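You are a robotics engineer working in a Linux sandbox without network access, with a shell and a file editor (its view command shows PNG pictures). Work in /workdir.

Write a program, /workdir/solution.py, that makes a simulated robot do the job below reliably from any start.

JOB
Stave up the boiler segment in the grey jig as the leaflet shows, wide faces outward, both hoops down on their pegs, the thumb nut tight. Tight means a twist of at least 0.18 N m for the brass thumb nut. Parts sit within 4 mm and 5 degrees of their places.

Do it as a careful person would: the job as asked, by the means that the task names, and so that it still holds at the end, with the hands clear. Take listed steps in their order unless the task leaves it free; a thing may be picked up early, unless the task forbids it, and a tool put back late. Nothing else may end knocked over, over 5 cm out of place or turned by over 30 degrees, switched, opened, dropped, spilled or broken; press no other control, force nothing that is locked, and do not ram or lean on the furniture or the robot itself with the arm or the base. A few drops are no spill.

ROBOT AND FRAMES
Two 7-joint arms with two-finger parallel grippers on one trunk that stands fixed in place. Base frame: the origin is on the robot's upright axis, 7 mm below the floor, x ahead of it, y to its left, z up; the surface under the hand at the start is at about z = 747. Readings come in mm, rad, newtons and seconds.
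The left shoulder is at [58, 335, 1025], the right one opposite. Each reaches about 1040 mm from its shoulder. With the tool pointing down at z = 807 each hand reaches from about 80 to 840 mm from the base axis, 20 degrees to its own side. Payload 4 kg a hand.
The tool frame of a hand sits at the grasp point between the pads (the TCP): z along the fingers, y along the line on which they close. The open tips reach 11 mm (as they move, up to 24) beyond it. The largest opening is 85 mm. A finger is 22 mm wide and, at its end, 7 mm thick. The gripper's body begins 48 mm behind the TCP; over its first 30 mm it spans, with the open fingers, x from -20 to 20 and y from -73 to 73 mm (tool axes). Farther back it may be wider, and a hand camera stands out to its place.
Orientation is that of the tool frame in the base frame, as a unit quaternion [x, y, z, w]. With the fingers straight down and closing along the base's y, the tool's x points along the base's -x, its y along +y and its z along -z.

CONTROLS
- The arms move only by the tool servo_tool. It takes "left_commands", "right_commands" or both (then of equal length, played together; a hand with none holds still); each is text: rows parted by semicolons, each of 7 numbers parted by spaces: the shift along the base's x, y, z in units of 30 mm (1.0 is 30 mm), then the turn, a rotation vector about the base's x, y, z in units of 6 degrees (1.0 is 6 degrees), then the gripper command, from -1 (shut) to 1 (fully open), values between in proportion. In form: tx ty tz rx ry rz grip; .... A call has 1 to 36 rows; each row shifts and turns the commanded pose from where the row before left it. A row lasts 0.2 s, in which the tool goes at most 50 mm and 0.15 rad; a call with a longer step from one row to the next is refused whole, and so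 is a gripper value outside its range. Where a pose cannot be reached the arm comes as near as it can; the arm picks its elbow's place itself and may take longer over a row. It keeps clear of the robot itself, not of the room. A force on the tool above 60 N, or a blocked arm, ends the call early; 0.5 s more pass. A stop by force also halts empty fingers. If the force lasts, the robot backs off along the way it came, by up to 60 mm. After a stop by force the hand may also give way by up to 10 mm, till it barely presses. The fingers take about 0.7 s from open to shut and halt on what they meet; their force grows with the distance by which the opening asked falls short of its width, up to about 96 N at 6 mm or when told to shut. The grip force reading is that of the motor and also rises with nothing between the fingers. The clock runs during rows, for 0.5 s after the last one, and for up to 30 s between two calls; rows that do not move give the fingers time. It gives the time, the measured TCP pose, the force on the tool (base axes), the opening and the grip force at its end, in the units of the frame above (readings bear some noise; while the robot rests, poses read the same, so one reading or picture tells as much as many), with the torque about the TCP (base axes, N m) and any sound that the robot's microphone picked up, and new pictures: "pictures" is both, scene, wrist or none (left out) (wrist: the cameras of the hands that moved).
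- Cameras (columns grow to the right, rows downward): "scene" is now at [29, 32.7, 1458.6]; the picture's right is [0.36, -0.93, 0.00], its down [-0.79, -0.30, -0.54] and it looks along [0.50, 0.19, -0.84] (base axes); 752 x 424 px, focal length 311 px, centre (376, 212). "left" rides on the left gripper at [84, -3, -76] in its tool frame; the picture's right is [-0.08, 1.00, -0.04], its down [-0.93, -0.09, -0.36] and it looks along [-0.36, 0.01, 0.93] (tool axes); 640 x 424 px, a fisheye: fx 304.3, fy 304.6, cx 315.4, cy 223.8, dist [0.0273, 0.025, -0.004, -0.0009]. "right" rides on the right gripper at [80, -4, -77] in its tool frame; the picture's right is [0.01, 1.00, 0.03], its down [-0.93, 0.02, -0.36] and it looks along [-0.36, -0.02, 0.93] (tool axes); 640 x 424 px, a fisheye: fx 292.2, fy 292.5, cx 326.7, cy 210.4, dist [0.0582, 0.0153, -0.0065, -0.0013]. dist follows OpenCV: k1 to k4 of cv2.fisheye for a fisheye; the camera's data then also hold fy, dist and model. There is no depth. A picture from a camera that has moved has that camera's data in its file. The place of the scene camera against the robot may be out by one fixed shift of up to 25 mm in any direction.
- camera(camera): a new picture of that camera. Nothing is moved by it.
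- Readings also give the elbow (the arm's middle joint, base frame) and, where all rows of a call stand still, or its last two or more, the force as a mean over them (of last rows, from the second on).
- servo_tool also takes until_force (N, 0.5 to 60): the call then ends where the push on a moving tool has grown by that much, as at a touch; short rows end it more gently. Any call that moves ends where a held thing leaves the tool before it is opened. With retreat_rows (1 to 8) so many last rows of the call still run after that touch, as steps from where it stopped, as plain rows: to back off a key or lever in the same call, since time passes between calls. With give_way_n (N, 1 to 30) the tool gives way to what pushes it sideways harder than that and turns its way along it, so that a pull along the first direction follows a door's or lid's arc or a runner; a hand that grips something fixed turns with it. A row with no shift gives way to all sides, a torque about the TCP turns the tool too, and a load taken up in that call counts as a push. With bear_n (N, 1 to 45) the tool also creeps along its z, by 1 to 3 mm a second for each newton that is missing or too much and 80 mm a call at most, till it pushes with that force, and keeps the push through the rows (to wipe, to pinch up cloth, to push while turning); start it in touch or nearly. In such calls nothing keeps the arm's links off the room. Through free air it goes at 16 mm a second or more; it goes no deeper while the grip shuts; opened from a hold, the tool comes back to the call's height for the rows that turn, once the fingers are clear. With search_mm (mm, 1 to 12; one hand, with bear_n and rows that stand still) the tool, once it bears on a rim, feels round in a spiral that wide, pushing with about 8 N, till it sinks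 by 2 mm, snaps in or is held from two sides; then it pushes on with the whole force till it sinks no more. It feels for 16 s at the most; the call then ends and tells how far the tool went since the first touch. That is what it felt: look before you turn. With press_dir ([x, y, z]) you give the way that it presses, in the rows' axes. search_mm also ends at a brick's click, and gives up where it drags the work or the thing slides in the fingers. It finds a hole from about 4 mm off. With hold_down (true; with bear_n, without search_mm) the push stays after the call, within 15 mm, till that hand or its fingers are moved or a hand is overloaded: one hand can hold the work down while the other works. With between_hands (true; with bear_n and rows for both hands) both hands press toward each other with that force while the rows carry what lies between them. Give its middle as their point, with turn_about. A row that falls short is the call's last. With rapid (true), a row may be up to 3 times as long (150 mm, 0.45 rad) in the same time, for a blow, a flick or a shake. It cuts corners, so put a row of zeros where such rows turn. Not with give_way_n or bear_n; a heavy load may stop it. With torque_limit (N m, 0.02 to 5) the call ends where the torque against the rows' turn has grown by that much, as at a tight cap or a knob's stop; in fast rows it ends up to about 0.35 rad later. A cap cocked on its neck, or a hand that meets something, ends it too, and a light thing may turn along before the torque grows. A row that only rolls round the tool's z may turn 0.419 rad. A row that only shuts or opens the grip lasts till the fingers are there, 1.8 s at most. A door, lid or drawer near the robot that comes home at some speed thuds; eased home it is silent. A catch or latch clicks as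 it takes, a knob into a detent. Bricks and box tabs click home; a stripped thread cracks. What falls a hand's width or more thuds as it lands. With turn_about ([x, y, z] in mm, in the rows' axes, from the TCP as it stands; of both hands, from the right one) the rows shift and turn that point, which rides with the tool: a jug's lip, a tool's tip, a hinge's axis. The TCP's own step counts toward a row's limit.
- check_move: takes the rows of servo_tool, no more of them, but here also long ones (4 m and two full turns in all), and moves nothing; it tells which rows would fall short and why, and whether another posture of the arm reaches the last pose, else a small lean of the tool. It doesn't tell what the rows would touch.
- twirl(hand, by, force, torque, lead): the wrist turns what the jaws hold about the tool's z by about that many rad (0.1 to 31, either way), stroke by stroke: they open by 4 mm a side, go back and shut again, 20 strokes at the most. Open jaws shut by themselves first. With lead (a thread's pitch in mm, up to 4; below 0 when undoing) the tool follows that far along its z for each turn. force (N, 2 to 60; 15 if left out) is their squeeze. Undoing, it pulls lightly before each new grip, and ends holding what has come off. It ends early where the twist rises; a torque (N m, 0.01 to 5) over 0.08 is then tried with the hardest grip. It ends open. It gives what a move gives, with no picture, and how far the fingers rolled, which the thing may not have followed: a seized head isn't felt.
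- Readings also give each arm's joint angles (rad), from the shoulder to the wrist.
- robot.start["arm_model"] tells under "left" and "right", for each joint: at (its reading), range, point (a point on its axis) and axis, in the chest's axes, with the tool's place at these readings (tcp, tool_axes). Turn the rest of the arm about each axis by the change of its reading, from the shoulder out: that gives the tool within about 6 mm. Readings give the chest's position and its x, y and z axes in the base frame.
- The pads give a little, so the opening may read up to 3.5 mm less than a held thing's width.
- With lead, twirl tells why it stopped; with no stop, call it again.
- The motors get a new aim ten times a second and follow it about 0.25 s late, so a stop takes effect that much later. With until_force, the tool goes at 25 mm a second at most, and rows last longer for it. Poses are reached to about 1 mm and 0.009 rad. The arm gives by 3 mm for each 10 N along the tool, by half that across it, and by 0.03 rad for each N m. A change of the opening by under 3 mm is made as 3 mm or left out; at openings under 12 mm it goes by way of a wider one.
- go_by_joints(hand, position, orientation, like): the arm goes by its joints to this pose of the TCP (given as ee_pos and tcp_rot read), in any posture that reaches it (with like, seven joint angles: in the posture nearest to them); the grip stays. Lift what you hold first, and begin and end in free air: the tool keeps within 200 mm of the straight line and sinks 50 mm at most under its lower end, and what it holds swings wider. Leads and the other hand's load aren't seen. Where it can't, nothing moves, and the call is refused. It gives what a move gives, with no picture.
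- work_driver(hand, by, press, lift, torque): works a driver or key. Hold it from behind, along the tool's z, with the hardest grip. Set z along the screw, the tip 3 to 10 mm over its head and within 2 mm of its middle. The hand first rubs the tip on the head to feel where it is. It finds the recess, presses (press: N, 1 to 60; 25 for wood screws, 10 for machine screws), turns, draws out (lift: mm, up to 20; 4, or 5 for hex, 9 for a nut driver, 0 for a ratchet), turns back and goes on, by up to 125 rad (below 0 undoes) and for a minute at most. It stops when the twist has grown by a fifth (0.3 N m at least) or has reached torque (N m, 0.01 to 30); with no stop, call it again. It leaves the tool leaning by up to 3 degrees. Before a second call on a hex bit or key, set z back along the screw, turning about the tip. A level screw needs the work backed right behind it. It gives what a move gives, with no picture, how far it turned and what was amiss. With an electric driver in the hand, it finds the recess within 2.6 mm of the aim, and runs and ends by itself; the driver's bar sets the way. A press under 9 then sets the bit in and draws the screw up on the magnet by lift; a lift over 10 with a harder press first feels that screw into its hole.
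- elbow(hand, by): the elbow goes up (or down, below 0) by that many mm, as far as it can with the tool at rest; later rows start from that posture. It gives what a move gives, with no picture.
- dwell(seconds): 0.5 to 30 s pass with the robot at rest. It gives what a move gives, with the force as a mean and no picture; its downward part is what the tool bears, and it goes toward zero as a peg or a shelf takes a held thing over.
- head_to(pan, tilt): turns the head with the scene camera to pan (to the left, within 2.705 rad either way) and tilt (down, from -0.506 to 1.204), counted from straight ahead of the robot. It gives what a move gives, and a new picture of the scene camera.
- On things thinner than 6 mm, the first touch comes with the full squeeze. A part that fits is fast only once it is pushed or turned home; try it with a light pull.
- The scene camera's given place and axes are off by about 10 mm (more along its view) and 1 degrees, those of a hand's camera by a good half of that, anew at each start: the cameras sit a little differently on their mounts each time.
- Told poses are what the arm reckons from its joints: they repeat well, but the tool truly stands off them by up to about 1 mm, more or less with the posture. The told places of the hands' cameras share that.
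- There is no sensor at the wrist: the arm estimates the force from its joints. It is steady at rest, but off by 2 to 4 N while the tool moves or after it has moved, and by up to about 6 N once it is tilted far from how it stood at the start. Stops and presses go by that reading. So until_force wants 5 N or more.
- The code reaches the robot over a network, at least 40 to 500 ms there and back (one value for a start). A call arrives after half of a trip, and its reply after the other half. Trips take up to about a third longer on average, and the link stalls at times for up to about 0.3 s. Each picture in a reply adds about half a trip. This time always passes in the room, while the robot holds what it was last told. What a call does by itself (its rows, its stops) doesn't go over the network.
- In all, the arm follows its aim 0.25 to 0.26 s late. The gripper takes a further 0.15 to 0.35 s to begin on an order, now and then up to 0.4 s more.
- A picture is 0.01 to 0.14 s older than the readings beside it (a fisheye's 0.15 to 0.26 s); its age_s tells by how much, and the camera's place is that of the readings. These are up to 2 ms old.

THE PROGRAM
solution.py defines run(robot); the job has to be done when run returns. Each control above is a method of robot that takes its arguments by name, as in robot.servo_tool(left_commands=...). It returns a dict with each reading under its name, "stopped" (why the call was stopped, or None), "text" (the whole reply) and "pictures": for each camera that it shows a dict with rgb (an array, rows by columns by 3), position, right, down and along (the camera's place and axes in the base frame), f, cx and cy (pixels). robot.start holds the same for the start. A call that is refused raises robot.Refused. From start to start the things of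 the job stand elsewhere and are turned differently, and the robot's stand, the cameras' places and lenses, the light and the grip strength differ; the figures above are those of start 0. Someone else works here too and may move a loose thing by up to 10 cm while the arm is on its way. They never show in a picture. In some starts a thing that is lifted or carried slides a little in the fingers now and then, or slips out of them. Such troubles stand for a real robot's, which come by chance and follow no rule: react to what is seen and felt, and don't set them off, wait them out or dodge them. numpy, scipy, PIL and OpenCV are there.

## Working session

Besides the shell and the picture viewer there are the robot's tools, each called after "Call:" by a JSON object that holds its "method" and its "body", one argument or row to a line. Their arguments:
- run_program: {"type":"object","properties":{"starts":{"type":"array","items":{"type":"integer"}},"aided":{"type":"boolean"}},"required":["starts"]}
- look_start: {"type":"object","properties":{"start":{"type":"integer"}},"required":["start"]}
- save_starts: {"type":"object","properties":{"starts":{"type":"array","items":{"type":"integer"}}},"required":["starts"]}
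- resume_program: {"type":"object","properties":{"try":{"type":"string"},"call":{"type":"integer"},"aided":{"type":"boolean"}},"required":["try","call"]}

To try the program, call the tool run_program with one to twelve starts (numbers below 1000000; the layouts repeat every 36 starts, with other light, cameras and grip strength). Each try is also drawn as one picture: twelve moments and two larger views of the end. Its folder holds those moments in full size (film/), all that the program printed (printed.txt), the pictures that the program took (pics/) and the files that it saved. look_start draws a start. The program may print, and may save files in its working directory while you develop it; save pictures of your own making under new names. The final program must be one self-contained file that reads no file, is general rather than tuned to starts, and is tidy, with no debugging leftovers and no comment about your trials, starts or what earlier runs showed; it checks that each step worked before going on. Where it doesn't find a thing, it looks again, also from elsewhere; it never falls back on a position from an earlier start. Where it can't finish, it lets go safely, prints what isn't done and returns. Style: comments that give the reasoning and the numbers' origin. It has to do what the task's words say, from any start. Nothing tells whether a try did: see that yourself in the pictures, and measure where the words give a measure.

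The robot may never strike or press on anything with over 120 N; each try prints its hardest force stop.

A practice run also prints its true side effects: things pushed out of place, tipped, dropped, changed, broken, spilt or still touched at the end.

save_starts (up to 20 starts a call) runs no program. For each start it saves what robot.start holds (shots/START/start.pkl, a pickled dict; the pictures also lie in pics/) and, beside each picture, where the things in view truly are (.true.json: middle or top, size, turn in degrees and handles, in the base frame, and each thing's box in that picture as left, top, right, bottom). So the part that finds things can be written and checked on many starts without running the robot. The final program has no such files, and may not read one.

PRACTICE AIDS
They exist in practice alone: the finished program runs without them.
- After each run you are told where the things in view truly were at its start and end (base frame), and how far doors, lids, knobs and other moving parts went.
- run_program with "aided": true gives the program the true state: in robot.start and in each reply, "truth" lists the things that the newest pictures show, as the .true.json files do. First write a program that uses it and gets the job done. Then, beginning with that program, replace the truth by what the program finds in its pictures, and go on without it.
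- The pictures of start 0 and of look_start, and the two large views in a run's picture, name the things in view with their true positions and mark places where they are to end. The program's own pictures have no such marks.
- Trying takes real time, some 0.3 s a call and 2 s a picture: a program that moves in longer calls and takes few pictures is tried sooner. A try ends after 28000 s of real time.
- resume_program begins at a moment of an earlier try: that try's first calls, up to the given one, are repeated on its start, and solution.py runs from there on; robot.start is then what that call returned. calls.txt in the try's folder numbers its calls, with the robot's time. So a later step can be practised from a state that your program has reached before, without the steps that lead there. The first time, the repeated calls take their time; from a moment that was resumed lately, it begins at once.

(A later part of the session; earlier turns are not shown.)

```bash
sed -n 1,520p /workdir/solution.py
```

```text
"""Staves up the boiler segment in its jig, in the order of the leaflet.

Everything is found by matching the edges of simple solid models against the hand cameras' pictures.
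The jig serves as the calibration target for the cameras and gives the size of the kit. Each part is
looked at again just before it is gripped, again in the hand over the jig, and once more in its place.

Lengths are in mm and angles in degrees unless said otherwise. A pose is a 4 x 4 matrix.
"""
import contextlib
import itertools

import cv2
import numpy as np
from scipy.optimize import linear_sum_assignment
from scipy.spatial.transform import Rotation

X, Y, Z = np.eye(3)


class Failed(Exception):
    """A step did not work; the text says which."""


class Lost(Exception):
    """A thing is not where it was thought to be, or has left the hand, near this place."""

    def __init__(self, place):
        super().__init__()
        self.place = place


# ----------------------------------------------------------------------------------------------
# Poses
# ----------------------------------------------------------------------------------------------

def frame(axes=np.eye(3), origin=(0, 0, 0)):
    pose = np.eye(4)
    pose[:3, :3], pose[:3, 3] = axes, origin
    return pose


def shift(vector):
    return frame(origin=vector)


def turn(vector, about=(0, 0, 0)):
    """The turn by a rotation vector in degrees, about a point."""
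    axes = cv2.Rodrigues(np.radians(np.asarray(vector, float)))[0]
    return frame(axes, about - axes @ about)


def turn_between(start, end):
    """The rotation vector in degrees that takes one pose's axes to another's."""
    return Rotation.from_matrix(end[:3, :3] @ start[:3, :3].T).as_rotvec(degrees=True)


def inverse(pose):
    return frame(pose[:3, :3].T, -pose[:3, 3] @ pose[:3, :3])


def apply(pose, points):
    return np.asarray(points, float) @ pose[:3, :3].T + pose[:3, 3]


def norm(vectors):
    return np.sqrt(np.sum(np.square(vectors), axis=-1))


def unit(vectors):
    return vectors / (norm(vectors)[..., None] + 1e-12)


def heading(degrees):
    return np.array([np.cos(np.radians(degrees)), np.sin(np.radians(degrees)), 0.0])


def bearing(vector):
    return np.degrees(np.arctan2(vector[1], vector[0]))


def wrap(degrees):
    return (degrees + 180) % 360 - 180


def angle(a, b):
    return np.degrees(np.arccos(np.clip(unit(a) @ unit(b), -1, 1)))


def swing(a, b):
    """The smallest rotation vector in degrees that takes direction a to direction b."""
    return unit(np.cross(a, b)) * angle(a, b)


# ----------------------------------------------------------------------------------------------
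# Solid models
# ----------------------------------------------------------------------------------------------

def polygon(sides, apothem):
    """A regular polygon with a flat toward x."""
    angles = (np.arange(sides) + 0.5) * 2 * np.pi / sides
    return np.c_[np.cos(angles), np.sin(angles)] * apothem / np.cos(np.pi / sides)


def rectangle(half_x, half_y):
    return np.array([(-half_x, -half_y), (half_x, -half_y), (half_x, half_y), (-half_x, half_y)])


class Solid:
    """A prism along z. Its outline is a radius or a convex polygon; a hole has the same form."""

    def __init__(self, bottom, top, outline, hole=0.0, at=(0, 0)):
        self.bottom, self.top, self.hole, self.at = bottom, top, hole, np.array(at, float)
        self.radius = outline if np.isscalar(outline) else None
        self.corners = polygon(24, outline * np.cos(np.pi / 24)) if self.radius else np.array(outline, float)
        self.sides = np.roll(self.corners, -1, 0) - self.corners
        self.normals = unit(np.c_[self.sides[:, 1], -self.sides[:, 0]])
        self.offsets = np.sum(self.normals * self.corners, 1)
        self.middle = np.r_[self.at, (bottom + top) / 2]
        self.extent = np.hypot(norm(self.corners).max(), (top - bottom) / 2)
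        self.fixed_edges = np.vstack([self._rims(1.0), self._uprights(self.corners[:4 * (len(self.corners) == 4)])]
                                     + [self._rims(hole / (self.radius or self.offsets[0]))] * bool(hole))

    def _rims(self, factor):
        """Rows of point and tangent along the top and bottom rims; short edges are sampled closer."""
        if self.radius:
            angles = np.linspace(0, 2 * np.pi, int(10 + self.radius * factor), endpoint=False)
            points = np.c_[np.cos(angles), np.sin(angles)] * self.radius
            tangents = np.c_[-np.sin(angles), np.cos(angles)]
        else:
            counts = np.maximum(1, np.sqrt(norm(self.sides) * factor)).astype(int)
            along = np.concatenate([(np.arange(n) + 1) / (n + 1) for n in counts])[:, None]
            tangents = np.repeat(self.sides, counts, 0)
            points = np.repeat(self.corners, counts, 0) + along * tangents
        level = np.ones(len(points))
        return np.vstack([np.c_[points * factor + self.at, level * z, unit(tangents), level * 0]
                          for z in (self.bottom, self.top)])

    def _uprights(self, feet):
        heights = np.linspace(self.bottom, self.top, int(3 + (self.top - self.bottom) / 7))[1:-1]
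        return np.array([[*(foot + self.at), z, *Z] for foot in feet for z in heights]).reshape(-1, 6)

    def edges(self, eye):
        """The sharp edges, and for a round or many-sided solid its outline as seen from the eye."""
        if len(self.corners) == 4:
            return self.fixed_edges
        eye = eye[:2] - self.at
        rays = self.corners - eye
        spread = np.arctan2(rays[:, 0] * eye[1] - rays[:, 1] * eye[0], -rays @ eye)
        return np.vstack([self.fixed_edges, self._uprights(self.corners[[spread.argmin(), spread.argmax()]])])

    def hides(self, points, eye, skin):
        """Which points' lines of sight pass through the solid, less a skin of this thickness."""
        def span(room, rate):
            ratio = room / np.where(np.abs(rate) < 1e-9, 1e-9, rate)
            return np.where(rate <= -1e-9, ratio, 0).max(1), np.where(rate > -1e-9, ratio, 1).min(1)

        sight = eye - points
        depth, rate = (points[:, :2] - self.at) @ self.normals.T, sight[:, :2] @ self.normals.T
        enter, leave = span(np.c_[self.offsets - depth, self.top - points[:, 2], points[:, 2] - self.bottom] - skin,
                            np.c_[rate, sight[:, 2], -sight[:, 2]])
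        hidden = enter < leave
        if self.hole:
            hole_in, hole_out = span(self.hole + skin - depth, rate)
            hidden &= (enter < hole_in) | (leave > hole_out)
        return hidden

    def distance(self, points):
        """How far points lie outside the solid (negative inside)."""
        flat = points[..., :2] - self.at
        if len(self.corners) == 4:
            beyond = np.abs(flat) - np.abs(self.corners).max(0)
            across = norm(np.maximum(beyond, 0)) + np.minimum(beyond.max(-1), 0)
        else:
            radius = norm(flat)
            across = radius - norm(self.corners[0])
            if self.hole:
                across = np.maximum(across, self.hole - radius)
        along = np.maximum(points[..., 2] - self.top, self.bottom - points[..., 2])
        return np.hypot(np.maximum(across, 0), np.maximum(along, 0)) + np.minimum(np.maximum(across, along), 0)


class Ridge(Solid):
    """A slat of which only the two long edges of its top are looked for."""

    def edges(self, eye):
        return np.array([(part * x, y, self.top, *X) for x, y in self.corners[1:3]
                         for part in np.linspace(-0.8, 0.8, 8)])


class Shape:
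    """A kind of thing. It looks the same again after a turn by `period` about its z (0: it is round)."""

    def __init__(self, name, period, solids):
        self.name, self.period, self.solids = name, period, solids
        self.hull = np.vstack([solid.fixed_edges[:, :3] for solid in solids]
                              + [[*(corner + solid.at), z] for solid in solids
                                 for corner in solid.corners for z in (solid.bottom, solid.top)])
        self.height = self.hull[:, 2].max()
        self.middle = Z * (self.height + self.hull[:, 2].min()) / 2
        self.extent = norm(self.hull - self.middle).max()


# The kit at its nominal size, as measured with calibrated close-up pictures. Origins lie at the
# middle of the underside; the jig's lies on top of its plate, with x toward a tall peg.
PLATE, RING_TOP, POST_TOP, STUD_TOP = 12.6, 15.7, 96.9, 114.7
PEG_CIRCLE, SHORT_PEG, TALL_PEG = 65.0, 28.2, 54.6
DISC_TOP, LUG = 11.6, 14.4
JIG = Shape("jig", 180, [
    Solid(-PLATE, 0, rectangle(76.7, 76.7)), Solid(0, RING_TOP, polygon(12, 52.8), hole=44.6),
    Solid(0, POST_TOP, 7.44), Solid(POST_TOP, STUD_TOP, 3.9),
    *(Solid(0, TALL_PEG, 4.53, at=(side * PEG_CIRCLE, 0)) for side in (1, -1)),
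    *(Solid(0, SHORT_PEG, 4.53, at=(0, side * PEG_CIRCLE)) for side in (1, -1))])
FORMER = Shape("former", 0, [Solid(0.5, DISC_TOP - 0.8, 38.3, hole=7.94), Solid(DISC_TOP, 24.5, 13.85, hole=7.94)])
SLEEVE = Shape("sleeve", 0, [Solid(0, 51.0, 12.2, hole=7.96)])
NUT = Shape("thumb nut", 0, [Solid(0, 4.0, 8.3, hole=3.8), Solid(4.0, 17.1, 15.6, hole=3.8)])
HOOP = Shape("hoop", 180, [Solid(0, 13.0, polygon(12, 50.4), hole=44.8),
                           *(Solid(0, 13.0, rectangle(12.6, LUG / 2), at=(side * 60.7, 0)) for side in (1, -1))])
# The wide face of a stave looks toward its -y.
STAVE = Shape("stave", 360, [Solid(0, 87.0, [(-11.35, -2.38), (11.35, -2.38), (10.05, 2.38), (-10.05, 2.38)])])
# Between neighbours of the same wood, nothing else of a stave stands out.
STAVE_TOP = Shape("stave", 360, [Ridge(STAVE.height - 0.1, STAVE.height, STAVE.solids[0].corners)])
# The upper end of a stave, from its top face alone to more than half of it.
STUBS = [Shape("stave", 360, [Solid(STAVE.height - length, STAVE.height, STAVE.solids[0].corners)])
         for length in (0.1, 14, 28, 52)]
RACK = Shape("rack", 180, [Solid(0, 14.7, rectangle(54.6, 33.8))])
SLOTS = [np.array([33.95 * column, 20.75 * row, 3.9]) for row in (-1, 1) for column in (-1, 0, 1)]
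FULL_RACK = Shape("rack", 180, RACK.solids + [Solid(z, z + STAVE.height, rectangle(11, 2.38), at=(x, y))
                                              for x, y, z in SLOTS])
STICK = Shape("wax stick", 0, [Solid(0, 46.0, 5.5)])
# These are the same with either end up.
REVERSIBLE = (SLEEVE, HOOP, STAVE)


class Thing:
    """A shape at a pose. `size` is its scale against the nominal shape."""

    def __init__(self, shape, pose, size):
        self.shape, self.pose, self.size = shape, pose, size
        self.support = 0.0

    def at(self, pose):
        return Thing(self.shape, pose, self.size)

    def world(self, points):
        return apply(self.pose, np.asarray(points) * self.size)

    def local(self, points):
        return (points - self.pose[:3, 3]) @ self.pose[:3, :3] / self.size

    @property
    def origin(self):
        return self.pose[:3, 3]

    @property
    def axis(self):
        return self.pose[:3, 2]

    @property
    def stands(self):
        return angle(self.axis, Z) < 7

    @property
    def middle(self):
        return self.world(self.shape.middle)

    @property
    def hull(self):
        return self.world(self.shape.hull)

    @property
    def end_for_end(self):
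        return turn(Y * 180, self.shape.middle * self.size)

    def resting(self, attitude):
        """The pose with these axes in which the thing's middle is over the origin and it touches z = 0."""
        turned = self.at(frame(attitude[:3, :3]))
        return shift(-np.r_[turned.middle[:2], turned.hull[:, 2].min()]) @ turned.pose

    def hides(self, points, eye, skin=0.15):
        points, eye = self.local(points), self.local(eye)
        sight = unit(eye - points)
        hidden = np.zeros(len(points), bool)
        for solid in self.shape.solids:
            away = solid.middle - eye
            near = ~hidden & (away @ away - (sight @ away) ** 2 < solid.extent ** 2)
            if near.any():
                hidden[near] = solid.hides(points[near], eye, skin)
        return hidden

    def edges(self, eye, others=()):
        """Points and tangents of the edges that can be seen from the eye."""
        rows = np.vstack([solid.edges(self.local(eye)) for solid in self.shape.solids])
        points, tangents = self.world(rows[:, :3]), rows[:, 3:] @ self.pose[:3, :3].T
        for thing in [self, *(other for other in others if other is not self)]:
            seen = ~thing.hides(points, eye)
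            points, tangents = points[seen], tangents[seen]
        return points, tangents

    def distance(self, points):
        points = self.local(points)
        return self.size * np.min([solid.distance(points) for solid in self.shape.solids], axis=0)


# Half the width of a finger pad.
PAD = 11.0


def fingertip(opening):
    """How far the tips reach beyond the TCP: they swing on links of 57.5 mm, from 11 mm when open."""
    return np.sqrt(57.5 ** 2 - (opening / 2 - 5.5) ** 2) - 34.0


def finger_balls(opening):
    """Both fingers as rows of centre and radius in the tool frame: pads of 22 x 7 mm, then the links."""
    tip, half = fingertip(opening), opening / 2
    balls = [(x, half + 3.5, tip - back, 3.6) for x in (-8, -4, 0, 4, 8) for back in (3, 8, 14, 20, 26, 32)]
    balls += [(x, half + out, tip - back, radius) for x in (-6, 6) for out, back, radius
              in ((7, 24, 5), (8, 33, 6), (9, 44, 8), (18, 47, 8), (26, 52, 8))]
    balls += [(x, (half + 26) * (1 - part) + 60 * part, (tip - 52) * (1 - part) - 72 * part, 10)
              for x in (-8, 8) for part in (0.3, 0.65, 1)]
    balls += [(x, (half + 9) * (1 - part) + 14 * part, (tip - 44) * (1 - part) - 77 * part, 8)
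              for x in (-12, 12) for part in (0.2, 0.45, 0.7)]
    return np.vstack([balls, np.array(balls) * (1, -1, 1, 1)])


# Behind the fingers: the palm, the wrist, the camera on its bracket, and the plug opposite to it.
BODY_BALLS = np.array([(0, 0, -95, 40), (0, 0, -135, 46), (0, 0, -185, 50), (0, 0, -245, 50), (0, 0, -309, 60),
                       (86, 0, -86, 24), (62, 0, -112, 22), (50, 0, -160, 36), (-55, 0, -110, 22)], float)


# ----------------------------------------------------------------------------------------------
# Seeing
# ----------------------------------------------------------------------------------------------

# Shares of a model's edge points that find an edge: a chance fit over several views stays under SURE.
# LIKELY is enough for a thing that is expected at just that place.
SURE, LIKELY = 0.56, 0.42
# The same for `outlined`: a chance fit stays under PLAIN, a true one in dim light is still over FAINT.
PLAIN, FAINT = 0.45, 0.36


def sample(image, pixels, how=cv2.INTER_LINEAR):
    pixels = pixels.astype(np.float32)
    return cv2.remap(image, pixels[..., 0], pixels[..., 1], how)


class Offset:
    """A small correction to a camera's told pose, in the camera's own frame."""

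    def __init__(self):
        self.pose = np.eye(4)


class View:
    """One picture with its camera. `mount` is shared by a camera's views, `drift` is this view's own."""

    def __init__(self, picture, mount, tool, opening):
        left, _, right = np.linalg.svd(np.array([picture[key] for key in ("right", "down", "along")]).T)
        self.told = frame(left @ right, picture["position"])
        self.mount, self.drift = mount, Offset()
        self.focal = np.array([picture["f"], picture.get("fy", picture["f"])])
        self.centre = np.array([picture["cx"], picture["cy"]])
        self.bend = picture.get("dist") if picture.get("model") == "fisheye" else None
        self.rgb = np.array(picture["rgb"], np.uint8)
        self.clear = self._clear_part(tool, opening)

    def _clear_part(self, tool, opening):
        """The pixels that show the room: not the border, the fisheye's dark rim or the own fingers."""
        rows, columns = np.indices(self.rgb.shape[:2])
        clear = np.zeros(rows.shape, np.uint8)
        clear[4:-4, 4:-4] = 1
        clear[np.hypot(columns - self.centre[0], rows - self.centre[1]) > 305] = 0
        balls = finger_balls(opening)
        centres = apply(tool, balls[:, :3])
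        radii = self.focal[0] * balls[:, 3] / norm(centres - self.eye) + 2
        for pixel, radius in zip(self.project(centres), radii):
            cv2.circle(clear, tuple(np.rint(pixel).astype(int).tolist()), int(radius), 0, -1)
        return clear

    @property
    def pose(self):
        return self.told @ self.mount.pose @ self.drift.pose

    @property
    def eye(self):
        return self.pose[:3, 3]

    def project(self, points):
        seen = apply(inverse(self.pose), points)
        if self.bend is None:
            return self.centre + self.focal * seen[..., :2] / np.maximum(seen[..., 2:], 1e-3)
        off_axis = norm(seen[..., :2]) + 1e-9
        theta = np.arctan2(off_axis, seen[..., 2])
        bent = theta * np.polyval([*self.bend[::-1], 1], np.minimum(theta, 1.4) ** 2)
        return self.centre + self.focal * seen[..., :2] * (bent / off_axis)[..., None]

    def shows(self, points):
        return sample(self.clear, self.project(np.atleast_2d(points))[None], cv2.INTER_NEAREST)[0] > 0

    def edge_map(self, blur, known):
        """Per pixel: the doubled angle of the edge there as a vector of length 0 to 1, and 1 if clear.

        Each edge is scaled by its own contrast, so that light and colours hardly matter. The edges of
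        the known things are left out."""
        image = cv2.GaussianBlur(self.rgb.astype(np.float32), (0, 0), 0.8)
        dx, dy = (cv2.Scharr(image, -1, *order) / 32 for order in ((1, 0), (0, 1)))
        xx, xy, yy = (np.einsum("ijk,ijk->ij", a, b) for a, b in ((dx, dx), (dx, dy), (dy, dy)))
        grain = 4 * np.median((xx + yy)[self.clear > 0]) + 4
        contrast = cv2.dilate(xx + yy, np.ones((3, 3))) + grain
        edges = np.dstack([xx - yy, 2 * xy]) * (self.clear / contrast)[..., None]
        for thing in known:
            points, tangents = thing.edges(self.eye, known)
            dashes = self.project(np.stack([points - 4 * tangents, points + 4 * tangents], 1))
            cv2.polylines(edges, list(np.rint(dashes).astype(np.int32)), False, (0, 0), 3)
        edges = cv2.GaussianBlur(edges, (0, 0), blur) * np.hypot(1, blur / 0.8)
        return np.dstack([edges / np.maximum(1, norm(edges))[..., None], self.clear]).astype(np.float32)

    def nearest_edges(self, pixels, normals, reach):
        """Along each normal: how far off the best edge within reach lies, and its weight from 0 to 1."""
        steps = np.arange(-reach - 1, reach + 1.01, 0.5)
        lines = pixels[:, None] + normals[:, None] * steps[:, None]
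        image = cv2.GaussianBlur(self.rgb.astype(np.float32), (0, 0), 0.5)
        along = normals[:, None, ::-1] * (-1, 1)
        profile = np.mean([sample(image, lines + along * aside, cv2.INTER_CUBIC)
                           for aside in (-1.5, -0.5, 0.5, 1.5)], axis=0)
        slope = norm(profile[:, 2:] - profile[:, :-2])
        before, here, after = slope[:, :-2], slope[:, 1:-1], slope[:, 2:]
        merit = np.sqrt(here) * (here > before) * (here >= after) * np.exp(-0.7 * (steps[2:-2] / reach) ** 2)
        best = np.arange(len(pixels)), merit.argmax(1)
        vertex = 0.25 * (before - after)[best] / np.minimum((before - 2 * here + after)[best], -1e-6)
        # Grain alone makes slopes of about 4 grey levels a pixel.
        weight = np.clip((here[best] - 4) / 8, 0, 1) * (merit[best] > 0)
        return steps[2:-2][best[1]] + np.clip(vertex, -0.5, 0.5), weight

    def match(self, thing, others, reach):
        """Pairs the thing's visible edge points with edges of the picture.

        Returns the points, how many pixels each moves across its edge per mm, the misses and the weights."""
        points, tangents = thing.edges(self.eye, others)
        if len(points):
            keep = self.shows(points) & (np.abs(np.sum(tangents * unit(points - self.eye), 1)) < 0.99)
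            points, tangents = points[keep], tangents[keep]
        if not len(points):
            return points, points, np.zeros(0), np.zeros(0)
        pixels = self.project(points)
        rates = (self.project(points[:, None] + 0.01 * np.eye(3)) - pixels[:, None]) / 0.01
        normals = unit(np.einsum("ij,ijk->ik", tangents, rates))[:, ::-1] * (-1, 1)
        return (points, np.einsum("ijk,ik->ij", rates, normals), *self.nearest_edges(pixels, normals, reach))


class Freedom:
    """Lets a fit move a Thing or an Offset. `spread` is the doubt about its present pose: shifts and
    turns along the axes of `basis` (a camera's own for an Offset), then the relative size."""

    def __init__(self, target, shifts, turns, basis=None, size=0.0):
        self.target, self.basis = target, basis
        self.spread = np.r_[np.broadcast_to(shifts, 3), np.radians(np.broadcast_to(turns, 3)), size]
        if basis is None and isinstance(target, Thing):
            self.basis = shift(target.middle)

    def effect(self, thing, view, points, rates):
        """Pixels that the matched points move for one spread of each freedom."""
        if self.target is thing:
            basis, sign = self.basis, 1
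        elif self.target is view.mount or self.target is view.drift:
            basis, sign = view.pose, -1
        else:
            return np.zeros((len(points), 7))
        moments = np.cross(points - basis[:3, 3], rates)
        growth = np.sum((points - thing.origin) * rates, 1)
        return sign * np.c_[rates @ basis[:3, :3], moments @ basis[:3, :3], growth] * self.spread

    def move(self, step):
        step = step * self.spread
        change = shift(step[:3]) @ turn(np.degrees(step[3:6]))
        if self.basis is None:
            self.target.pose = self.target.pose @ change
        else:
            self.target.pose = self.basis @ change @ inverse(self.basis) @ self.target.pose
            self.target.size *= 1 + step[6]


def fit(things, views, freedoms, others=(), reaches=(4, 3, 2, 1.5)):
    """Moves what is free until the things' edges lie on the pictures' edges (robust least squares).

    Leaves in each thing's `support` the share of its visible edge points that found an edge."""
    moved = np.zeros(7 * len(freedoms))
    for reach in reaches:
        matches = [(thing, view, *view.match(thing, [*things, *others], reach)) for thing in things for view in views]
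        effects = np.vstack([np.hstack([freedom.effect(*match[:4]) for freedom in freedoms]) for match in matches])
        misses, weights = (np.concatenate([match[column] for match in matches]) for column in (4, 5))
        step = np.zeros_like(moved)
        for tolerance in reach * (0.2 + 0.5 ** np.arange(1, 8)):
            weighted = effects.T * (2 * weights / (1 + ((misses - effects @ step) / tolerance) ** 2))
            step = np.linalg.solve(weighted @ effects + np.eye(len(step)), weighted @ misses - moved)
        moved += step
        for freedom, part in zip(freedoms, step.reshape(-1, 7)):
            freedom.move(part)
    hits = weights * (np.abs(misses - effects @ step) < 0.8)
    for thing in things:
        own = np.concatenate([np.full(len(match[2]), match[0] is thing) for match in matches])
        thing.support = hits[own].sum() / max(own.sum(), 12)


def outlined(thing, views, others):
    """From 0 to 1, how well the views show the thing's edges, as a whole and on its weakest side.

    A false fit along the edge of a tray or the bench has its long sides but no ends."""
    matches = [view.match(thing, others, 1.5) for view in views]
    points, rates, misses, weights = (np.concatenate(column) for column in zip(*matches))
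    outward = rates @ thing.pose[:3, :3] * np.sum(rates * (points - thing.middle), 1)[:, None]
    sides, hits = np.c_[outward, -outward].argmax(1), weights * np.exp(-misses ** 2)
    counts = np.bincount(sides, minlength=6)
    shares = (np.bincount(sides, hits, 6) / (counts + 3))[counts >= min(12, np.sort(counts)[2])]
    return np.sqrt(shares.min() * hits.sum() / (len(hits) + 25))


def fitted_top(stave, views, others, leans=(0,)):
    """The top of a standing stave, fitted by itself. Its support is brought to the scale of `outlined`."""
    tops = [Thing(STAVE_TOP, stave.pose @ turn(X * lean), stave.size) for lean in leans]
```

```bash
sed -n 521,1040p /workdir/solution.py
```

```text
    for top in tops:
        fit([top], views, [Freedom(top, (0.3, 0.3, 0.5), (1, 0.3, 2), top.pose)], others, (3, 2, 1.5))
        top.support -= 0.28
    return max(tops, key=lambda top: top.support)


def refined(thing, views, others):
    """The best of several fits that start a few mm apart: a single fit may settle on the wrong edges."""
    flips = (0, 180) if thing.shape is STAVE else (0,)
    for step in (6, 3):
        # Most things come to rest flat on one of their faces.
        normal = max([*thing.pose[:3, :3].T, *-thing.pose[:3, :3].T], key=lambda axis: axis[2])
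        flat = turn(swing(normal, Z), thing.middle) @ thing.pose
        poses = [thing.pose @ shift(step * way) for way in (0 * Z, X, -X, Y, -Y, Z, -Z)]
        poses += [shift(step * way) @ flat for way in (0 * Z, Z, -Z)]
        poses += [turn(1.5 * step * way, thing.middle) @ thing.pose for way in (X, -X, Y, -Y) if thing.shape is HOOP]
        guesses = [thing.at(pose @ turn(Z * flip)) for pose in poses for flip in flips]
        for guess in guesses:
            fit([guess], views, [Freedom(guess, 3, 8)], others, (4, 3, 2, 1.5, 1.5))
            guess.support += outlined(guess, views, others)
        thing = max(guesses, key=lambda guess: guess.support)
    thing.support = outlined(thing, views, others)
    if thing.shape is STAVE and thing.stands:
        thing.support = max(thing.support, fitted_top(thing, views, others).support)
    return thing


def bevel(stave, view):
    """How much crisper the ends of a stave's top look along the model's bevels than along the opposite ones.

    It is in grey levels, and below 0 if the wide face is on the other side. Grain alone gives up to 1."""
    image = cv2.GaussianBlur(view.rgb.astype(np.float32), (0, 0), 0.6)
    (wide, near), (narrow, far) = STAVE.solids[0].corners[1:3]
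    across, total = np.linspace(-1.7, 1.7, 7)[:, None], 0
    for end, slant in itertools.product((1, -1), repeat=2):
        along = (wide + narrow) / 2 + slant * across * (narrow - wide) / (far - near) + np.linspace(-2, 2, 17)
        points = stave.world(np.dstack(np.broadcast_arrays(end * along, across, STAVE.height)))
        profile = sample(image, view.project(points), cv2.INTER_CUBIC).mean(0)
        total += slant * norm(profile[2:] - profile[:-2]).max() * view.shows(points[3, 8])[0]
    return total


def drifts(views):
    """The arm's told pose is true to about half a mm, differently in each posture."""
    return [Freedom(view.drift, 0.4, 0.06) for view in views]


class EdgeSpace:
    """What several views say about edges over a patch of the bench, level by level.

    A cell holds a quadratic form whose value for a direction tells how well an edge in that direction,
    through that cell, agrees with the pictures. A shape is then tried at every cell at once."""

    PAIRS = ([0, 1, 2, 0, 0, 1], [0, 1, 2, 1, 2, 2])

    def __init__(self, views, patch, half, cell, known=(), quorum=2):
        self.views, self.patch, self.cell, self.known, self.levels = views, patch, cell, known, {}
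        # A cell that shows in fewer views than this counts for that much less.
        self.quorum = min(quorum, len(views))
        self.xs, self.ys = (np.arange(-side, side + cell, cell) for side in np.broadcast_to(half, 2))
        self.maps = [view.edge_map(max(0.6, 0.6 * cell * view.focal[0] / (view.eye[2] - patch[2, 3])), known)
                     for view in views]

    def level(self, index):
        if index not in self.levels:
            cells = np.dstack(np.broadcast_arrays(self.xs[None], self.ys[:, None], index * self.cell))
            total, count = 0, 0
            first, second = self.PAIRS
            for view, edge_map in zip(self.views, self.maps):
                seen = sample(edge_map, view.project(apply(self.patch, cells)))
                camera = inverse(self.patch) @ view.pose
                rays = unit(cells - camera[:3, 3]).astype(np.float32)
                right, down, along = camera[:3, :3].T.astype(np.float32)
                # The picture's right and down, carried from the optical axis over to each ray.
                carry = (rays + along) / (1.001 + rays @ along)[..., None]
                right, down = (axis - carry * (rays @ axis)[..., None] for axis in (right, down))
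                cosine, sine = seen[..., :1], seen[..., 1:2]
                total = total + (down[..., first] * (cosine * down - sine * right)[..., second]
                                 - right[..., first] * (cosine * right + sine * down)[..., second])
                count = count + seen[..., 2:]
            self.levels[index] = total / np.maximum(count, self.quorum)
            for thing in self.known:
                self.levels[index][thing.distance(apply(self.patch, cells)) < -self.cell] = (-1, -1, -1, 0, 0, 0)
        return self.levels[index]

    def scores(self, thing, heights):
        """How well the thing, posed over the patch's origin, fits when shifted to each height and cell."""
        eyes = [thing.middle + 300 * Z + 130 * heading(way) for way in (30, 150, 270)]
        points, tangents = (np.vstack(part) for part in zip(*(thing.edges(eye) for eye in eyes)))
        forms = tangents[:, self.PAIRS[0]] * tangents[:, self.PAIRS[1]] * (1, 1, 1, 2, 2, 2)
        cells, owner = np.unique(np.rint(points / self.cell).astype(int), axis=0, return_inverse=True)
        weights = np.zeros((len(cells), 6), np.float32)
        # From above an upright edge is seen much shortened, and counts that much less.
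        np.add.at(weights, owner.ravel(), forms / np.sum(1 - 0.75 * tangents[:, 2] ** 2))
        rim = np.abs(cells[:, :2]).max()
        rows, columns = len(self.ys) - 2 * rim, len(self.xs) - 2 * rim
        for height in heights:
            raised = cells + (rim, rim, round(height / self.cell))
            yield np.pad(sum(self.level(z)[y:y + rows, x:x + columns] @ weight
                             for (x, y, z), weight in zip(raised, weights)), rim)

    def search(self, thing, poses, count, heights=(0,)):
        """The best few unlike places for the thing in any of these poses, as new things with their score."""
        found = []
        for pose in poses:
            for height, scores in zip(heights, self.scores(thing.at(pose), heights)):
                peaks = np.argwhere((scores == cv2.dilate(scores, np.ones((9, 9)))) & (scores > 0.05))
                for row, column in peaks[np.argsort(-scores[tuple(peaks.T)])[:min(count, 6)]]:
                    found.append(thing.at(self.patch @ shift((self.xs[column], self.ys[row], height)) @ pose))
                    found[-1].support = scores[row, column]
        best = []
        for guess in sorted(found, key=lambda guess: -guess.support):
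            if len(best) < count and all(norm(guess.middle - other.middle) > 4 * self.cell
                                         or angle(guess.axis, other.axis) > 20 for other in best):
                best.append(guess)
        return best


# ----------------------------------------------------------------------------------------------
# Moving
# ----------------------------------------------------------------------------------------------

DOWN = frame(np.diag([-1.0, 1.0, -1.0]))
# Link lengths from the robot's arm model. The stretched arm reaches 735 mm to the wrist.
UPPER_ARM, FOREARM, HAND = 420.8, 314.4, 309.4
REACH = 724.0
# A row may go 50 mm and 0.15 rad. Loads pass close over other things, and slower rows cut corners less.
ROW_MM, CARRY_MM, ROW_DEGREES = 45.0, 22.0, 8.3
OPEN, SHUT = 85.0, 0.0
# The joints of a parked arm with its elbow straight up, from which `Arm.posture` holds good.
PARKED_JOINTS = [-0.3, -0.1, 0.0, 1.9, 0.0, 1.35, -1.3]
# About where the camera sits in the tool frame, and a line of sight that passes the fingers.
CAMERA, FREE_SIGHT = np.array([82.0, 0, -76]), np.array([-0.21, 0, 0.98])


def pointing(yaw, lean=(0, 0, 0)):
    """The tool pointing down, turned about the upright and then leant by a rotation vector."""
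    return turn(lean) @ turn(Z * yaw) @ DOWN


def yaw_and_lean(tool):
    lean = swing(-Z, tool[:3, 2])
    return bearing(-(turn(-lean) @ tool)[:3, 0]), lean


def between(start, end, part):
    return frame((turn(turn_between(start, end) * part) @ start)[:3, :3],
                 start[:3, 3] + part * (end[:3, 3] - start[:3, 3]))


def ramp(value, begin, limit):
    """A cost that is 0 before `begin`, grows to 1 at `limit` and is infinite past it."""
    part = (value - begin) / (limit - begin)
    return np.where(part > 1, np.inf, np.maximum(part, 0) ** 2)


class Link:
    """The robot, with its newest reply."""

    def __init__(self, robot):
        self.robot, self.reply = robot, robot.start

    def call(self, control, **arguments):
        try:
            reply = getattr(self.robot, control)(**arguments)
        except self.robot.Refused as refusal:
            raise Failed(f"{control} was refused: {refusal}") from refusal
        self.reply = {**self.reply, **reply}
        return reply


class Arm:
    """One arm with its gripper and camera. Rows are steps, so it keeps track of the commanded pose."""

    def __init__(self, link, side):
        self.link, self.side = link, side
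        self.outward = 1 if side == "left" else -1
        self.shoulder = np.array(link.reply["chest position"]) + (59, 335 * self.outward, 0)
        # Parked, the hand is beside the trunk and high, with the camera to the outside.
        self.home = shift(self.shoulder + (250, 80 * self.outward, 40)) @ pointing(-90 * self.outward)
        self.aim, self.opening = self.tool, min(self.width, OPEN)
        self.mount = Offset()
        self.first_view = View(link.reply["pictures"][side], self.mount, self.tool, self.width)
        # What the hand holds, that thing's pose in the tool frame, and the opening it makes.
        self.load = self.held = self.held_width = None

    def reading(self, name):
        return np.array(self.link.reply[f"{self.side}_{name}"], float)

    @property
    def tool(self):
        return frame(Rotation.from_quat(self.reading("tcp_rot")).as_matrix(), self.reading("ee_pos"))

    @property
    def width(self):
        return float(self.reading("gripper_width"))

    @property
    def carried(self):
        return self.tool @ self.held

    def posture(self, tools):
        """For tool poses: the wrist, its distance from the shoulder, its bend and its roll.

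        The arm keeps its elbow about 30 degrees outward of straight up. A bend against that of the elbow
        counts as negative: on the way there the wrist would have to flip over."""
        wrists = tools[..., :3, 3] - HAND * tools[..., :3, 2]
        stretch = norm(wrists - self.shoulder)
        line, length = unit(wrists - self.shoulder), np.clip(stretch, 150, UPPER_ARM + FOREARM - 1)[..., None]
        along = (UPPER_ARM ** 2 - FOREARM ** 2 + length ** 2) / (2 * length)
        up = unit(Z - line * line[..., 2:])
        aside = (0.87 * up + 0.5 * self.outward * np.cross(up, line)) * np.sqrt(np.abs(UPPER_ARM ** 2 - along ** 2))
        forearm = unit(line * (length - along) - aside)
        inside = unit(np.cross(np.cross(aside, line), forearm))
        forearm, inside = np.einsum("k...i,...ij->k...j", [forearm, inside], tools[..., :3, :3])
        bend = np.copysign(np.degrees(np.arccos(np.clip(forearm[..., 2], -1, 1))), inside[..., 2] + 0.1)
        return wrists, stretch, bend, np.degrees(np.arctan2(forearm[..., 1], forearm[..., 0]))

    def strain(self, tools):
        """How near tool poses come to the arm's limits; infinite where it cannot take them.

        The wrist bends by 117 and rolls by 175 degrees at most; the margins allow for another elbow."""
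        wrists, stretch, bend, roll = self.posture(tools)
        return (ramp(stretch, 660, REACH) + ramp(stretch, 400, 310) + ramp(wrists[..., 0], 300, 190)
                + ramp(bend, 100, 113) + ramp(bend, 40, 20) + ramp(np.abs(roll), 115, 155))

    def commands(self, rows):
        text = ";".join(" ".join(f"{value:.5f}" for value in (*row, self.opening / 42.5 - 1)) for row in rows)
        return {self.side + "_commands": text}

    def follow(self, path, step=ROW_MM, rest=0, **options):
        """Goes through the tool poses at `step` mm a row, then rests for some rows.

        Returns whether the move ran to its end."""
        rows, poses = [], [self.aim]
        for goal in path:
            start = poses[-1]
            move, twist = goal[:3, 3] - start[:3, 3], turn_between(start, goal)
            count = int(max(norm(move) / step, norm(twist) / min(ROW_DEGREES, step / 2))) + 1
            rows += [np.r_[move / 30, twist / 6] / count] * count
            poses += [between(start, goal, (index + 1) / count) for index in range(count)]
        rows += [np.zeros(6)] * rest
        poses += poses[-1:] * rest
        for first in range(0, len(rows), 36):
            reply = self.link.call("servo_tool", **self.commands(rows[first:first + 36]), **options)
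            self.aim = poses[first:first + 37][-1]
            cut_short = reply["stopped"] or "the commanded pose" in reply["text"] or "out of reach" in reply["text"]
            if cut_short or "bear_n" in options:
                self._take_up_aim(reply["text"], poses[first:first + 37])
            elif norm(self.reading("contact_force")) < 5:
                # The commanded pose creeps by tenths of a mm a call, and a free tool sticks within 0.8 mm of it.
                lag = norm((self.aim - self.tool)[:3, 3])
                self.aim = between(self.tool, self.aim, min(0.5, 0.8 / (lag + 1e-6)))
            self.check_load()
            if cut_short:
                return False
        return True

    def unwind(self):
        """Parks by way of the joints, which also puts right an arm that stands twisted."""
        self.link.call("go_by_joints", hand=self.side, position=self.home[:3, 3].tolist(), like=PARKED_JOINTS,
                       orientation=Rotation.from_matrix(self.home[:3, :3]).as_quat().tolist())
        self.aim = self.tool

    def check_load(self):
        if self.load and ("left the tool" in self.link.reply["text"] or self.width < self.held_width - 3):
            place, self.load = self.load.at(self.carried).middle, None
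            # The emptied fingers go on shutting, and could take hold of the stud.
            self.grip(min(self.held_width + 6, OPEN))
            raise Lost(place)

    def _take_up_aim(self, text, poses):
        """After a touch the commanded pose stays on the rows' line; after other stops it is the measured one."""
        self.aim = self.tool
        if "on the row" in text:
            here, stops = self.tool[:3, 3], []
            for start, end in itertools.pairwise(poses):
                line = end[:3, 3] - start[:3, 3]
                stops.append(between(start, end, np.clip((here - start[:3, 3]) @ line / (line @ line + 1e-9), -1, 1)))
            self.aim = min(stops, key=lambda stop: norm(stop[:3, 3] - here))

    def go(self, tool, step, **options):
        return self.follow([tool], step, **options)

    def nudge(self, vector, step=ROW_MM, **options):
        return self.go(shift(vector) @ self.aim, step, **options)

    def carry(self, pose, step, **options):
        """Moves the load toward a pose."""
        return self.go(pose @ inverse(self.held), step, **options)

    def grip(self, opening):
        self.opening = opening
        self.follow([], rest=1)

    def view(self):
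        reply = self.link.call("camera", camera=self.side)
        self.check_load()
        return View(reply["pictures"][self.side], self.mount, self.tool, self.width)


class Bench:
    """The two arms and what they know about the things on the bench."""

    def __init__(self, robot):
        self.link = Link(robot)
        self.arms = [Arm(self.link, side) for side in ("left", "right")]
        self.jig = None
        self.things, self.fitted = [], []
        # The arm that moved last, the thing that was just searched for, and tool poses that did not work.
        self.active, self.just_found, self.shunned = None, None, []

    @property
    def size(self):
        return self.jig.size

    @property
    def top(self):
        """The bench top under the jig: x to the right, y toward the leaflet."""
        return shift(self.jig.origin - Z * PLATE * self.size) @ turn(Z * bearing(self.jig.pose[:3, 0]))

    @property
    def level(self):
        return self.jig.origin[2] - PLATE * self.size

    def all(self, shape):
        return [thing for thing in self.things if thing.shape is shape]

    def besides(self, thing):
        return [other for other in self.things if other is not thing]

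    # Free movement -----------------------------------------------------------------------------

    def clearance(self, tools, balls, ignore=()):
        """For each tool pose, the least room between these balls on the tool and the known things."""
        centres = np.einsum("nij,kj->nki", tools[:, :3, :3], balls[:, :3]) + tools[:, None, :3, 3]
        room = np.full(centres.shape[:2], 100.0)
        for thing in self.things:
            if thing not in ignore:
                near = norm(centres - thing.middle) < thing.shape.extent * thing.size + balls[:, 3] + 30
                room[near] = np.minimum(room[near], thing.distance(centres[near]))
        return np.minimum((room - balls[:, 3]).min(1), 30)

    def trespass(self, tools, opening):
        """How far the hand reaches behind the kit; infinite where its body could meet the leaflet.

        The leaflet stands 170 mm or more behind the jig and leans back by 30 degrees."""
        balls, tools = np.vstack([BODY_BALLS, finger_balls(opening)]), inverse(self.top) @ tools
        centres = np.einsum("nij,kj->nki", tools[:, :3, :3], balls[:, :3]) + tools[:, None, :3, 3]
        depths = (centres - 170 * Y) @ (0, 0.866, -0.5) + balls[:, 3]
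        behind = np.maximum((centres @ (0, 1, -0.25) + balls[:, 3]).max(1) - 180, 0)
        return np.where(depths[:, :len(BODY_BALLS)].max(1) > 0, np.inf, behind)

    def bulk(self, arm):
        """The hand and its load as balls in the tool frame."""
        balls = [finger_balls(arm.width), finger_balls(max(arm.opening, arm.width * bool(arm.load))), BODY_BALLS]
        if arm.load:
            hull = arm.load.at(arm.held).world(arm.load.shape.hull[::2])
            balls.append(np.c_[hull, np.zeros(len(hull))])
        return np.vstack(balls)

    def route(self, arm, start, end):
        """Tool poses that go up, across and down, as low as clears everything; None if there is no such way.

        Things that can roll stay just over the bench as long as they can, so as not to fall far if they
        slip. Where the arm is too short the tool leans toward the shoulder, about its lowest point."""
        balls = self.bulk(arm)
        # Just over the bench, the racks, the staves and the stud, and well over all.
        levels = self.level + self.size * np.array([30, 65, 112, 143, 175])
        if not arm.load or arm.load.shape.period:
            levels = levels[2:]

        def bottom(tool):
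            return np.min(apply(tool, balls[:, :3])[:, 2] - balls[:, 3])

        def raised(tool, height):
            for _ in range(60):
                tool = shift(Z * max(0, height - bottom(tool))) @ tool
                centres = apply(tool, balls[:, :3])
                pivot = centres[np.argmin(centres[:, 2] - balls[:, 3])]
                wrist, stretch, _, _ = arm.posture(tool)
                if stretch < REACH + 3:
                    break
                hinge = unit(np.cross(wrist - pivot, arm.shoulder - pivot))
                tool = turn(hinge * (stretch - REACH - 2.5) / 7, pivot) @ tool
            return tool

        def climb(tool, first, last):
            return [raised(tool, level) for level in np.linspace(first, last, int(abs(last - first) / 35) + 2)[1:]]

        def lowest_level(first, last):
            for level in levels:
                ends = raised(first, level), raised(last, level)
                if self.clearance(np.array([between(*ends, part) for part in np.linspace(0, 1, 5)]), balls).min() > 10:
                    return level
            return np.inf

        (first_yaw, first_lean), (last_yaw, last_lean) = yaw_and_lean(start), yaw_and_lean(end)
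        short_way = wrap(last_yaw - first_yaw)
        line = end[:3, 3] - start[:3, 3]
        for yaw in (short_way, short_way - np.copysign(360, short_way)):
            count = int(max(norm(line) / 42, np.hypot(yaw, norm(last_lean - first_lean)) / 7.5)) + 1
            stations = [shift(start[:3, 3] + part * line)
                        @ pointing(first_yaw + part * yaw, first_lean + part * (last_lean - first_lean))
                        for part in np.linspace(0, 1, count + 1)]
            if arm.load:
                stations = [shift(Z * min(0, bottom(start) - bottom(tool))) @ tool for tool in stations]
            heights = [lowest_level(*ends) for ends in itertools.pairwise(stations)]
            if np.isfinite(heights).all():
                heights = [bottom(start), *np.minimum(np.maximum.accumulate(heights),
                                                      np.maximum.accumulate(heights[::-1])[::-1]), bottom(end)]
                path = [start]
                for tool, (before, after) in zip(stations, itertools.pairwise(heights)):
                    path += [raised(tool, before), *climb(tool, before, after)]
                path.append(end)
                # The wrist cannot roll through its stop.
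                if np.abs(np.diff(arm.posture(np.array(path))[3])).max() < 180:
                    return [b for a, b in itertools.pairwise(path) if not np.allclose(a, b, atol=1e-6)]
        return None

    def travel(self, arm, tool, opening=None):
        """Takes one hand to a pose in free air, with the other one out of the way."""
        for other in self.arms:
            if other is not arm:
                self.park(other)
        self.active = arm
        self.move(arm, tool, opening)

    def move(self, arm, tool, opening=None):
        if opening is not None:
            arm.opening = opening
        for _ in range(2):
            path = self.route(arm, arm.aim, tool)
            # The rest lets the arm settle: a picture may be a quarter of a second older than its pose.
            if path is not None and arm.follow(path, CARRY_MM if arm.load else ROW_MM, rest=3):
                return
            self.shunned.append(tool)
            self.rise_clear(arm)
            arm.unwind()
        raise Failed(f"the {arm.side} arm does not get to where it is wanted")

    def rise_clear(self, arm, least=0):
        """Goes straight up until the hand and its load are over the stud."""
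        balls = self.bulk(arm)
        short = self.jig.world(Z * STUD_TOP)[2] + 3 - np.min(apply(arm.aim, balls[:, :3])[:, 2] - balls[:, 3])
        arm.nudge(max(short, least) * Z, 12, rest=1)

    def park(self, arm):
        if norm((arm.aim - arm.home)[:3, 3]) > 20:
            self.move(arm, arm.home)

    # Looking -----------------------------------------------------------------------------------

    def viewpoint(self, target, distance, unlike):
        """The arm and tool pose that best show a point, from another side than the views in `unlike`."""
        leans = [np.zeros(3)] + [heading(way) * lean for way in range(0, 360, 45) for lean in (15, 30, 50)]
        turns = np.array([shift(target) @ pointing(yaw, lean) for yaw in range(0, 360, 30) for lean in leans])
        # The far end of the bench can be seen only from twice as far off.
        tools = np.vstack([turns @ shift(-CAMERA - times * distance * FREE_SIGHT) for times in (1, 2)])
        tools[:, 2, 3] = np.maximum(tools[:, 2, 3], self.level + 135 * self.size)
        sights = unit(tools[:, :3] @ np.r_[CAMERA, 1] - target)
        room = self.clearance(tools, np.vstack([finger_balls(OPEN), finger_balls(20), BODY_BALLS]))
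        costs = (ramp(room, 25, 15) + self.trespass(tools, OPEN) / 5 + 4 * (1 - sights[:, 2])
                 + 5 * (tools[:, 2, 2] > -0.8) + np.repeat((0, 8), len(turns)))
        for view in unlike:
            costs += 3 * np.exp(-(norm(sights - unit(view.eye - target)) / 0.45) ** 2)
        options = []
        for arm in self.arms:
            effort = np.abs(arm.posture(tools)[3] - arm.posture(arm.aim)[3]) / 200
            total = costs + arm.strain(tools) + effort + norm(tools[:, :3, 3] - arm.aim[:3, 3]) / 600
            options.append((total.min(), arm, tools[total.argmin()]))
        cost, arm, tool = min(options, key=lambda option: option[0])
        if not np.isfinite(cost):
            raise Failed("no hand can look at a place on the bench")
        return arm, tool

    def look_at(self, target, distance, unlike=()):
        arm, tool = self.viewpoint(target, distance, unlike)
        # The fingers open only once they are up, where they cannot sweep anything over.
        self.travel(arm, tool)
        if arm.opening < OPEN:
            arm.grip(OPEN)
        return self.aligned_view(arm)

    def aligned_view(self, arm):
        """A picture whose pose is corrected by the jig, as far as it shows, for the arm's error in this posture."""
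        view, loads = arm.view(), [arm.load.at(arm.carried)] if arm.load else []
        fit([self.jig], [view], [Freedom(view.drift, 0.6, 0.06)], self.things + loads)
        return view

    def first_views(self):
        """Pictures to find the jig in: those at the start, then with the hands moved about."""
        for arm in self.arms:
            yield arm.first_view
        for step in ((60, 40, 0), (-160, 40, 0)):
            for arm in self.arms:
                arm.nudge(np.array(step) * (1, arm.outward, 1), rest=2)
                yield arm.view()

    def find_jig(self):
        for view in self.first_views():
            # All that the arms can reach ahead, at the height of a work bench.
            space = EdgeSpace([view], shift((560, 0, 750)), (360, 480), 5)
            guesses = space.search(Thing(JIG, np.eye(4), 1.02), [turn(Z * yaw) for yaw in range(0, 180, 10)], 3)
            guesses += [guess.at(guess.pose @ turn(Z * 90)) for guess in guesses]
            for guess in guesses * 2:
                fit([guess], [view], [Freedom(guess, (8, 8, 15), (0, 0, 6))], reaches=(5, 3, 1.5))
            self.jig = max(guesses, key=lambda guess: guess.support)
            if self.jig.support > 0.65:
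                self.things = [self.jig]
                self.face_jig()
                return
        raise Failed("the jig was not found")

    def face_jig(self):
        """The jig looks the same after half a turn; its y is to point away from the robot."""
        if self.jig.pose[:2, 1] @ self.jig.origin[:2] < 0:
            self.jig.pose = self.jig.pose @ turn(Z * 180)

    def calibration_poses(self, arm):
```

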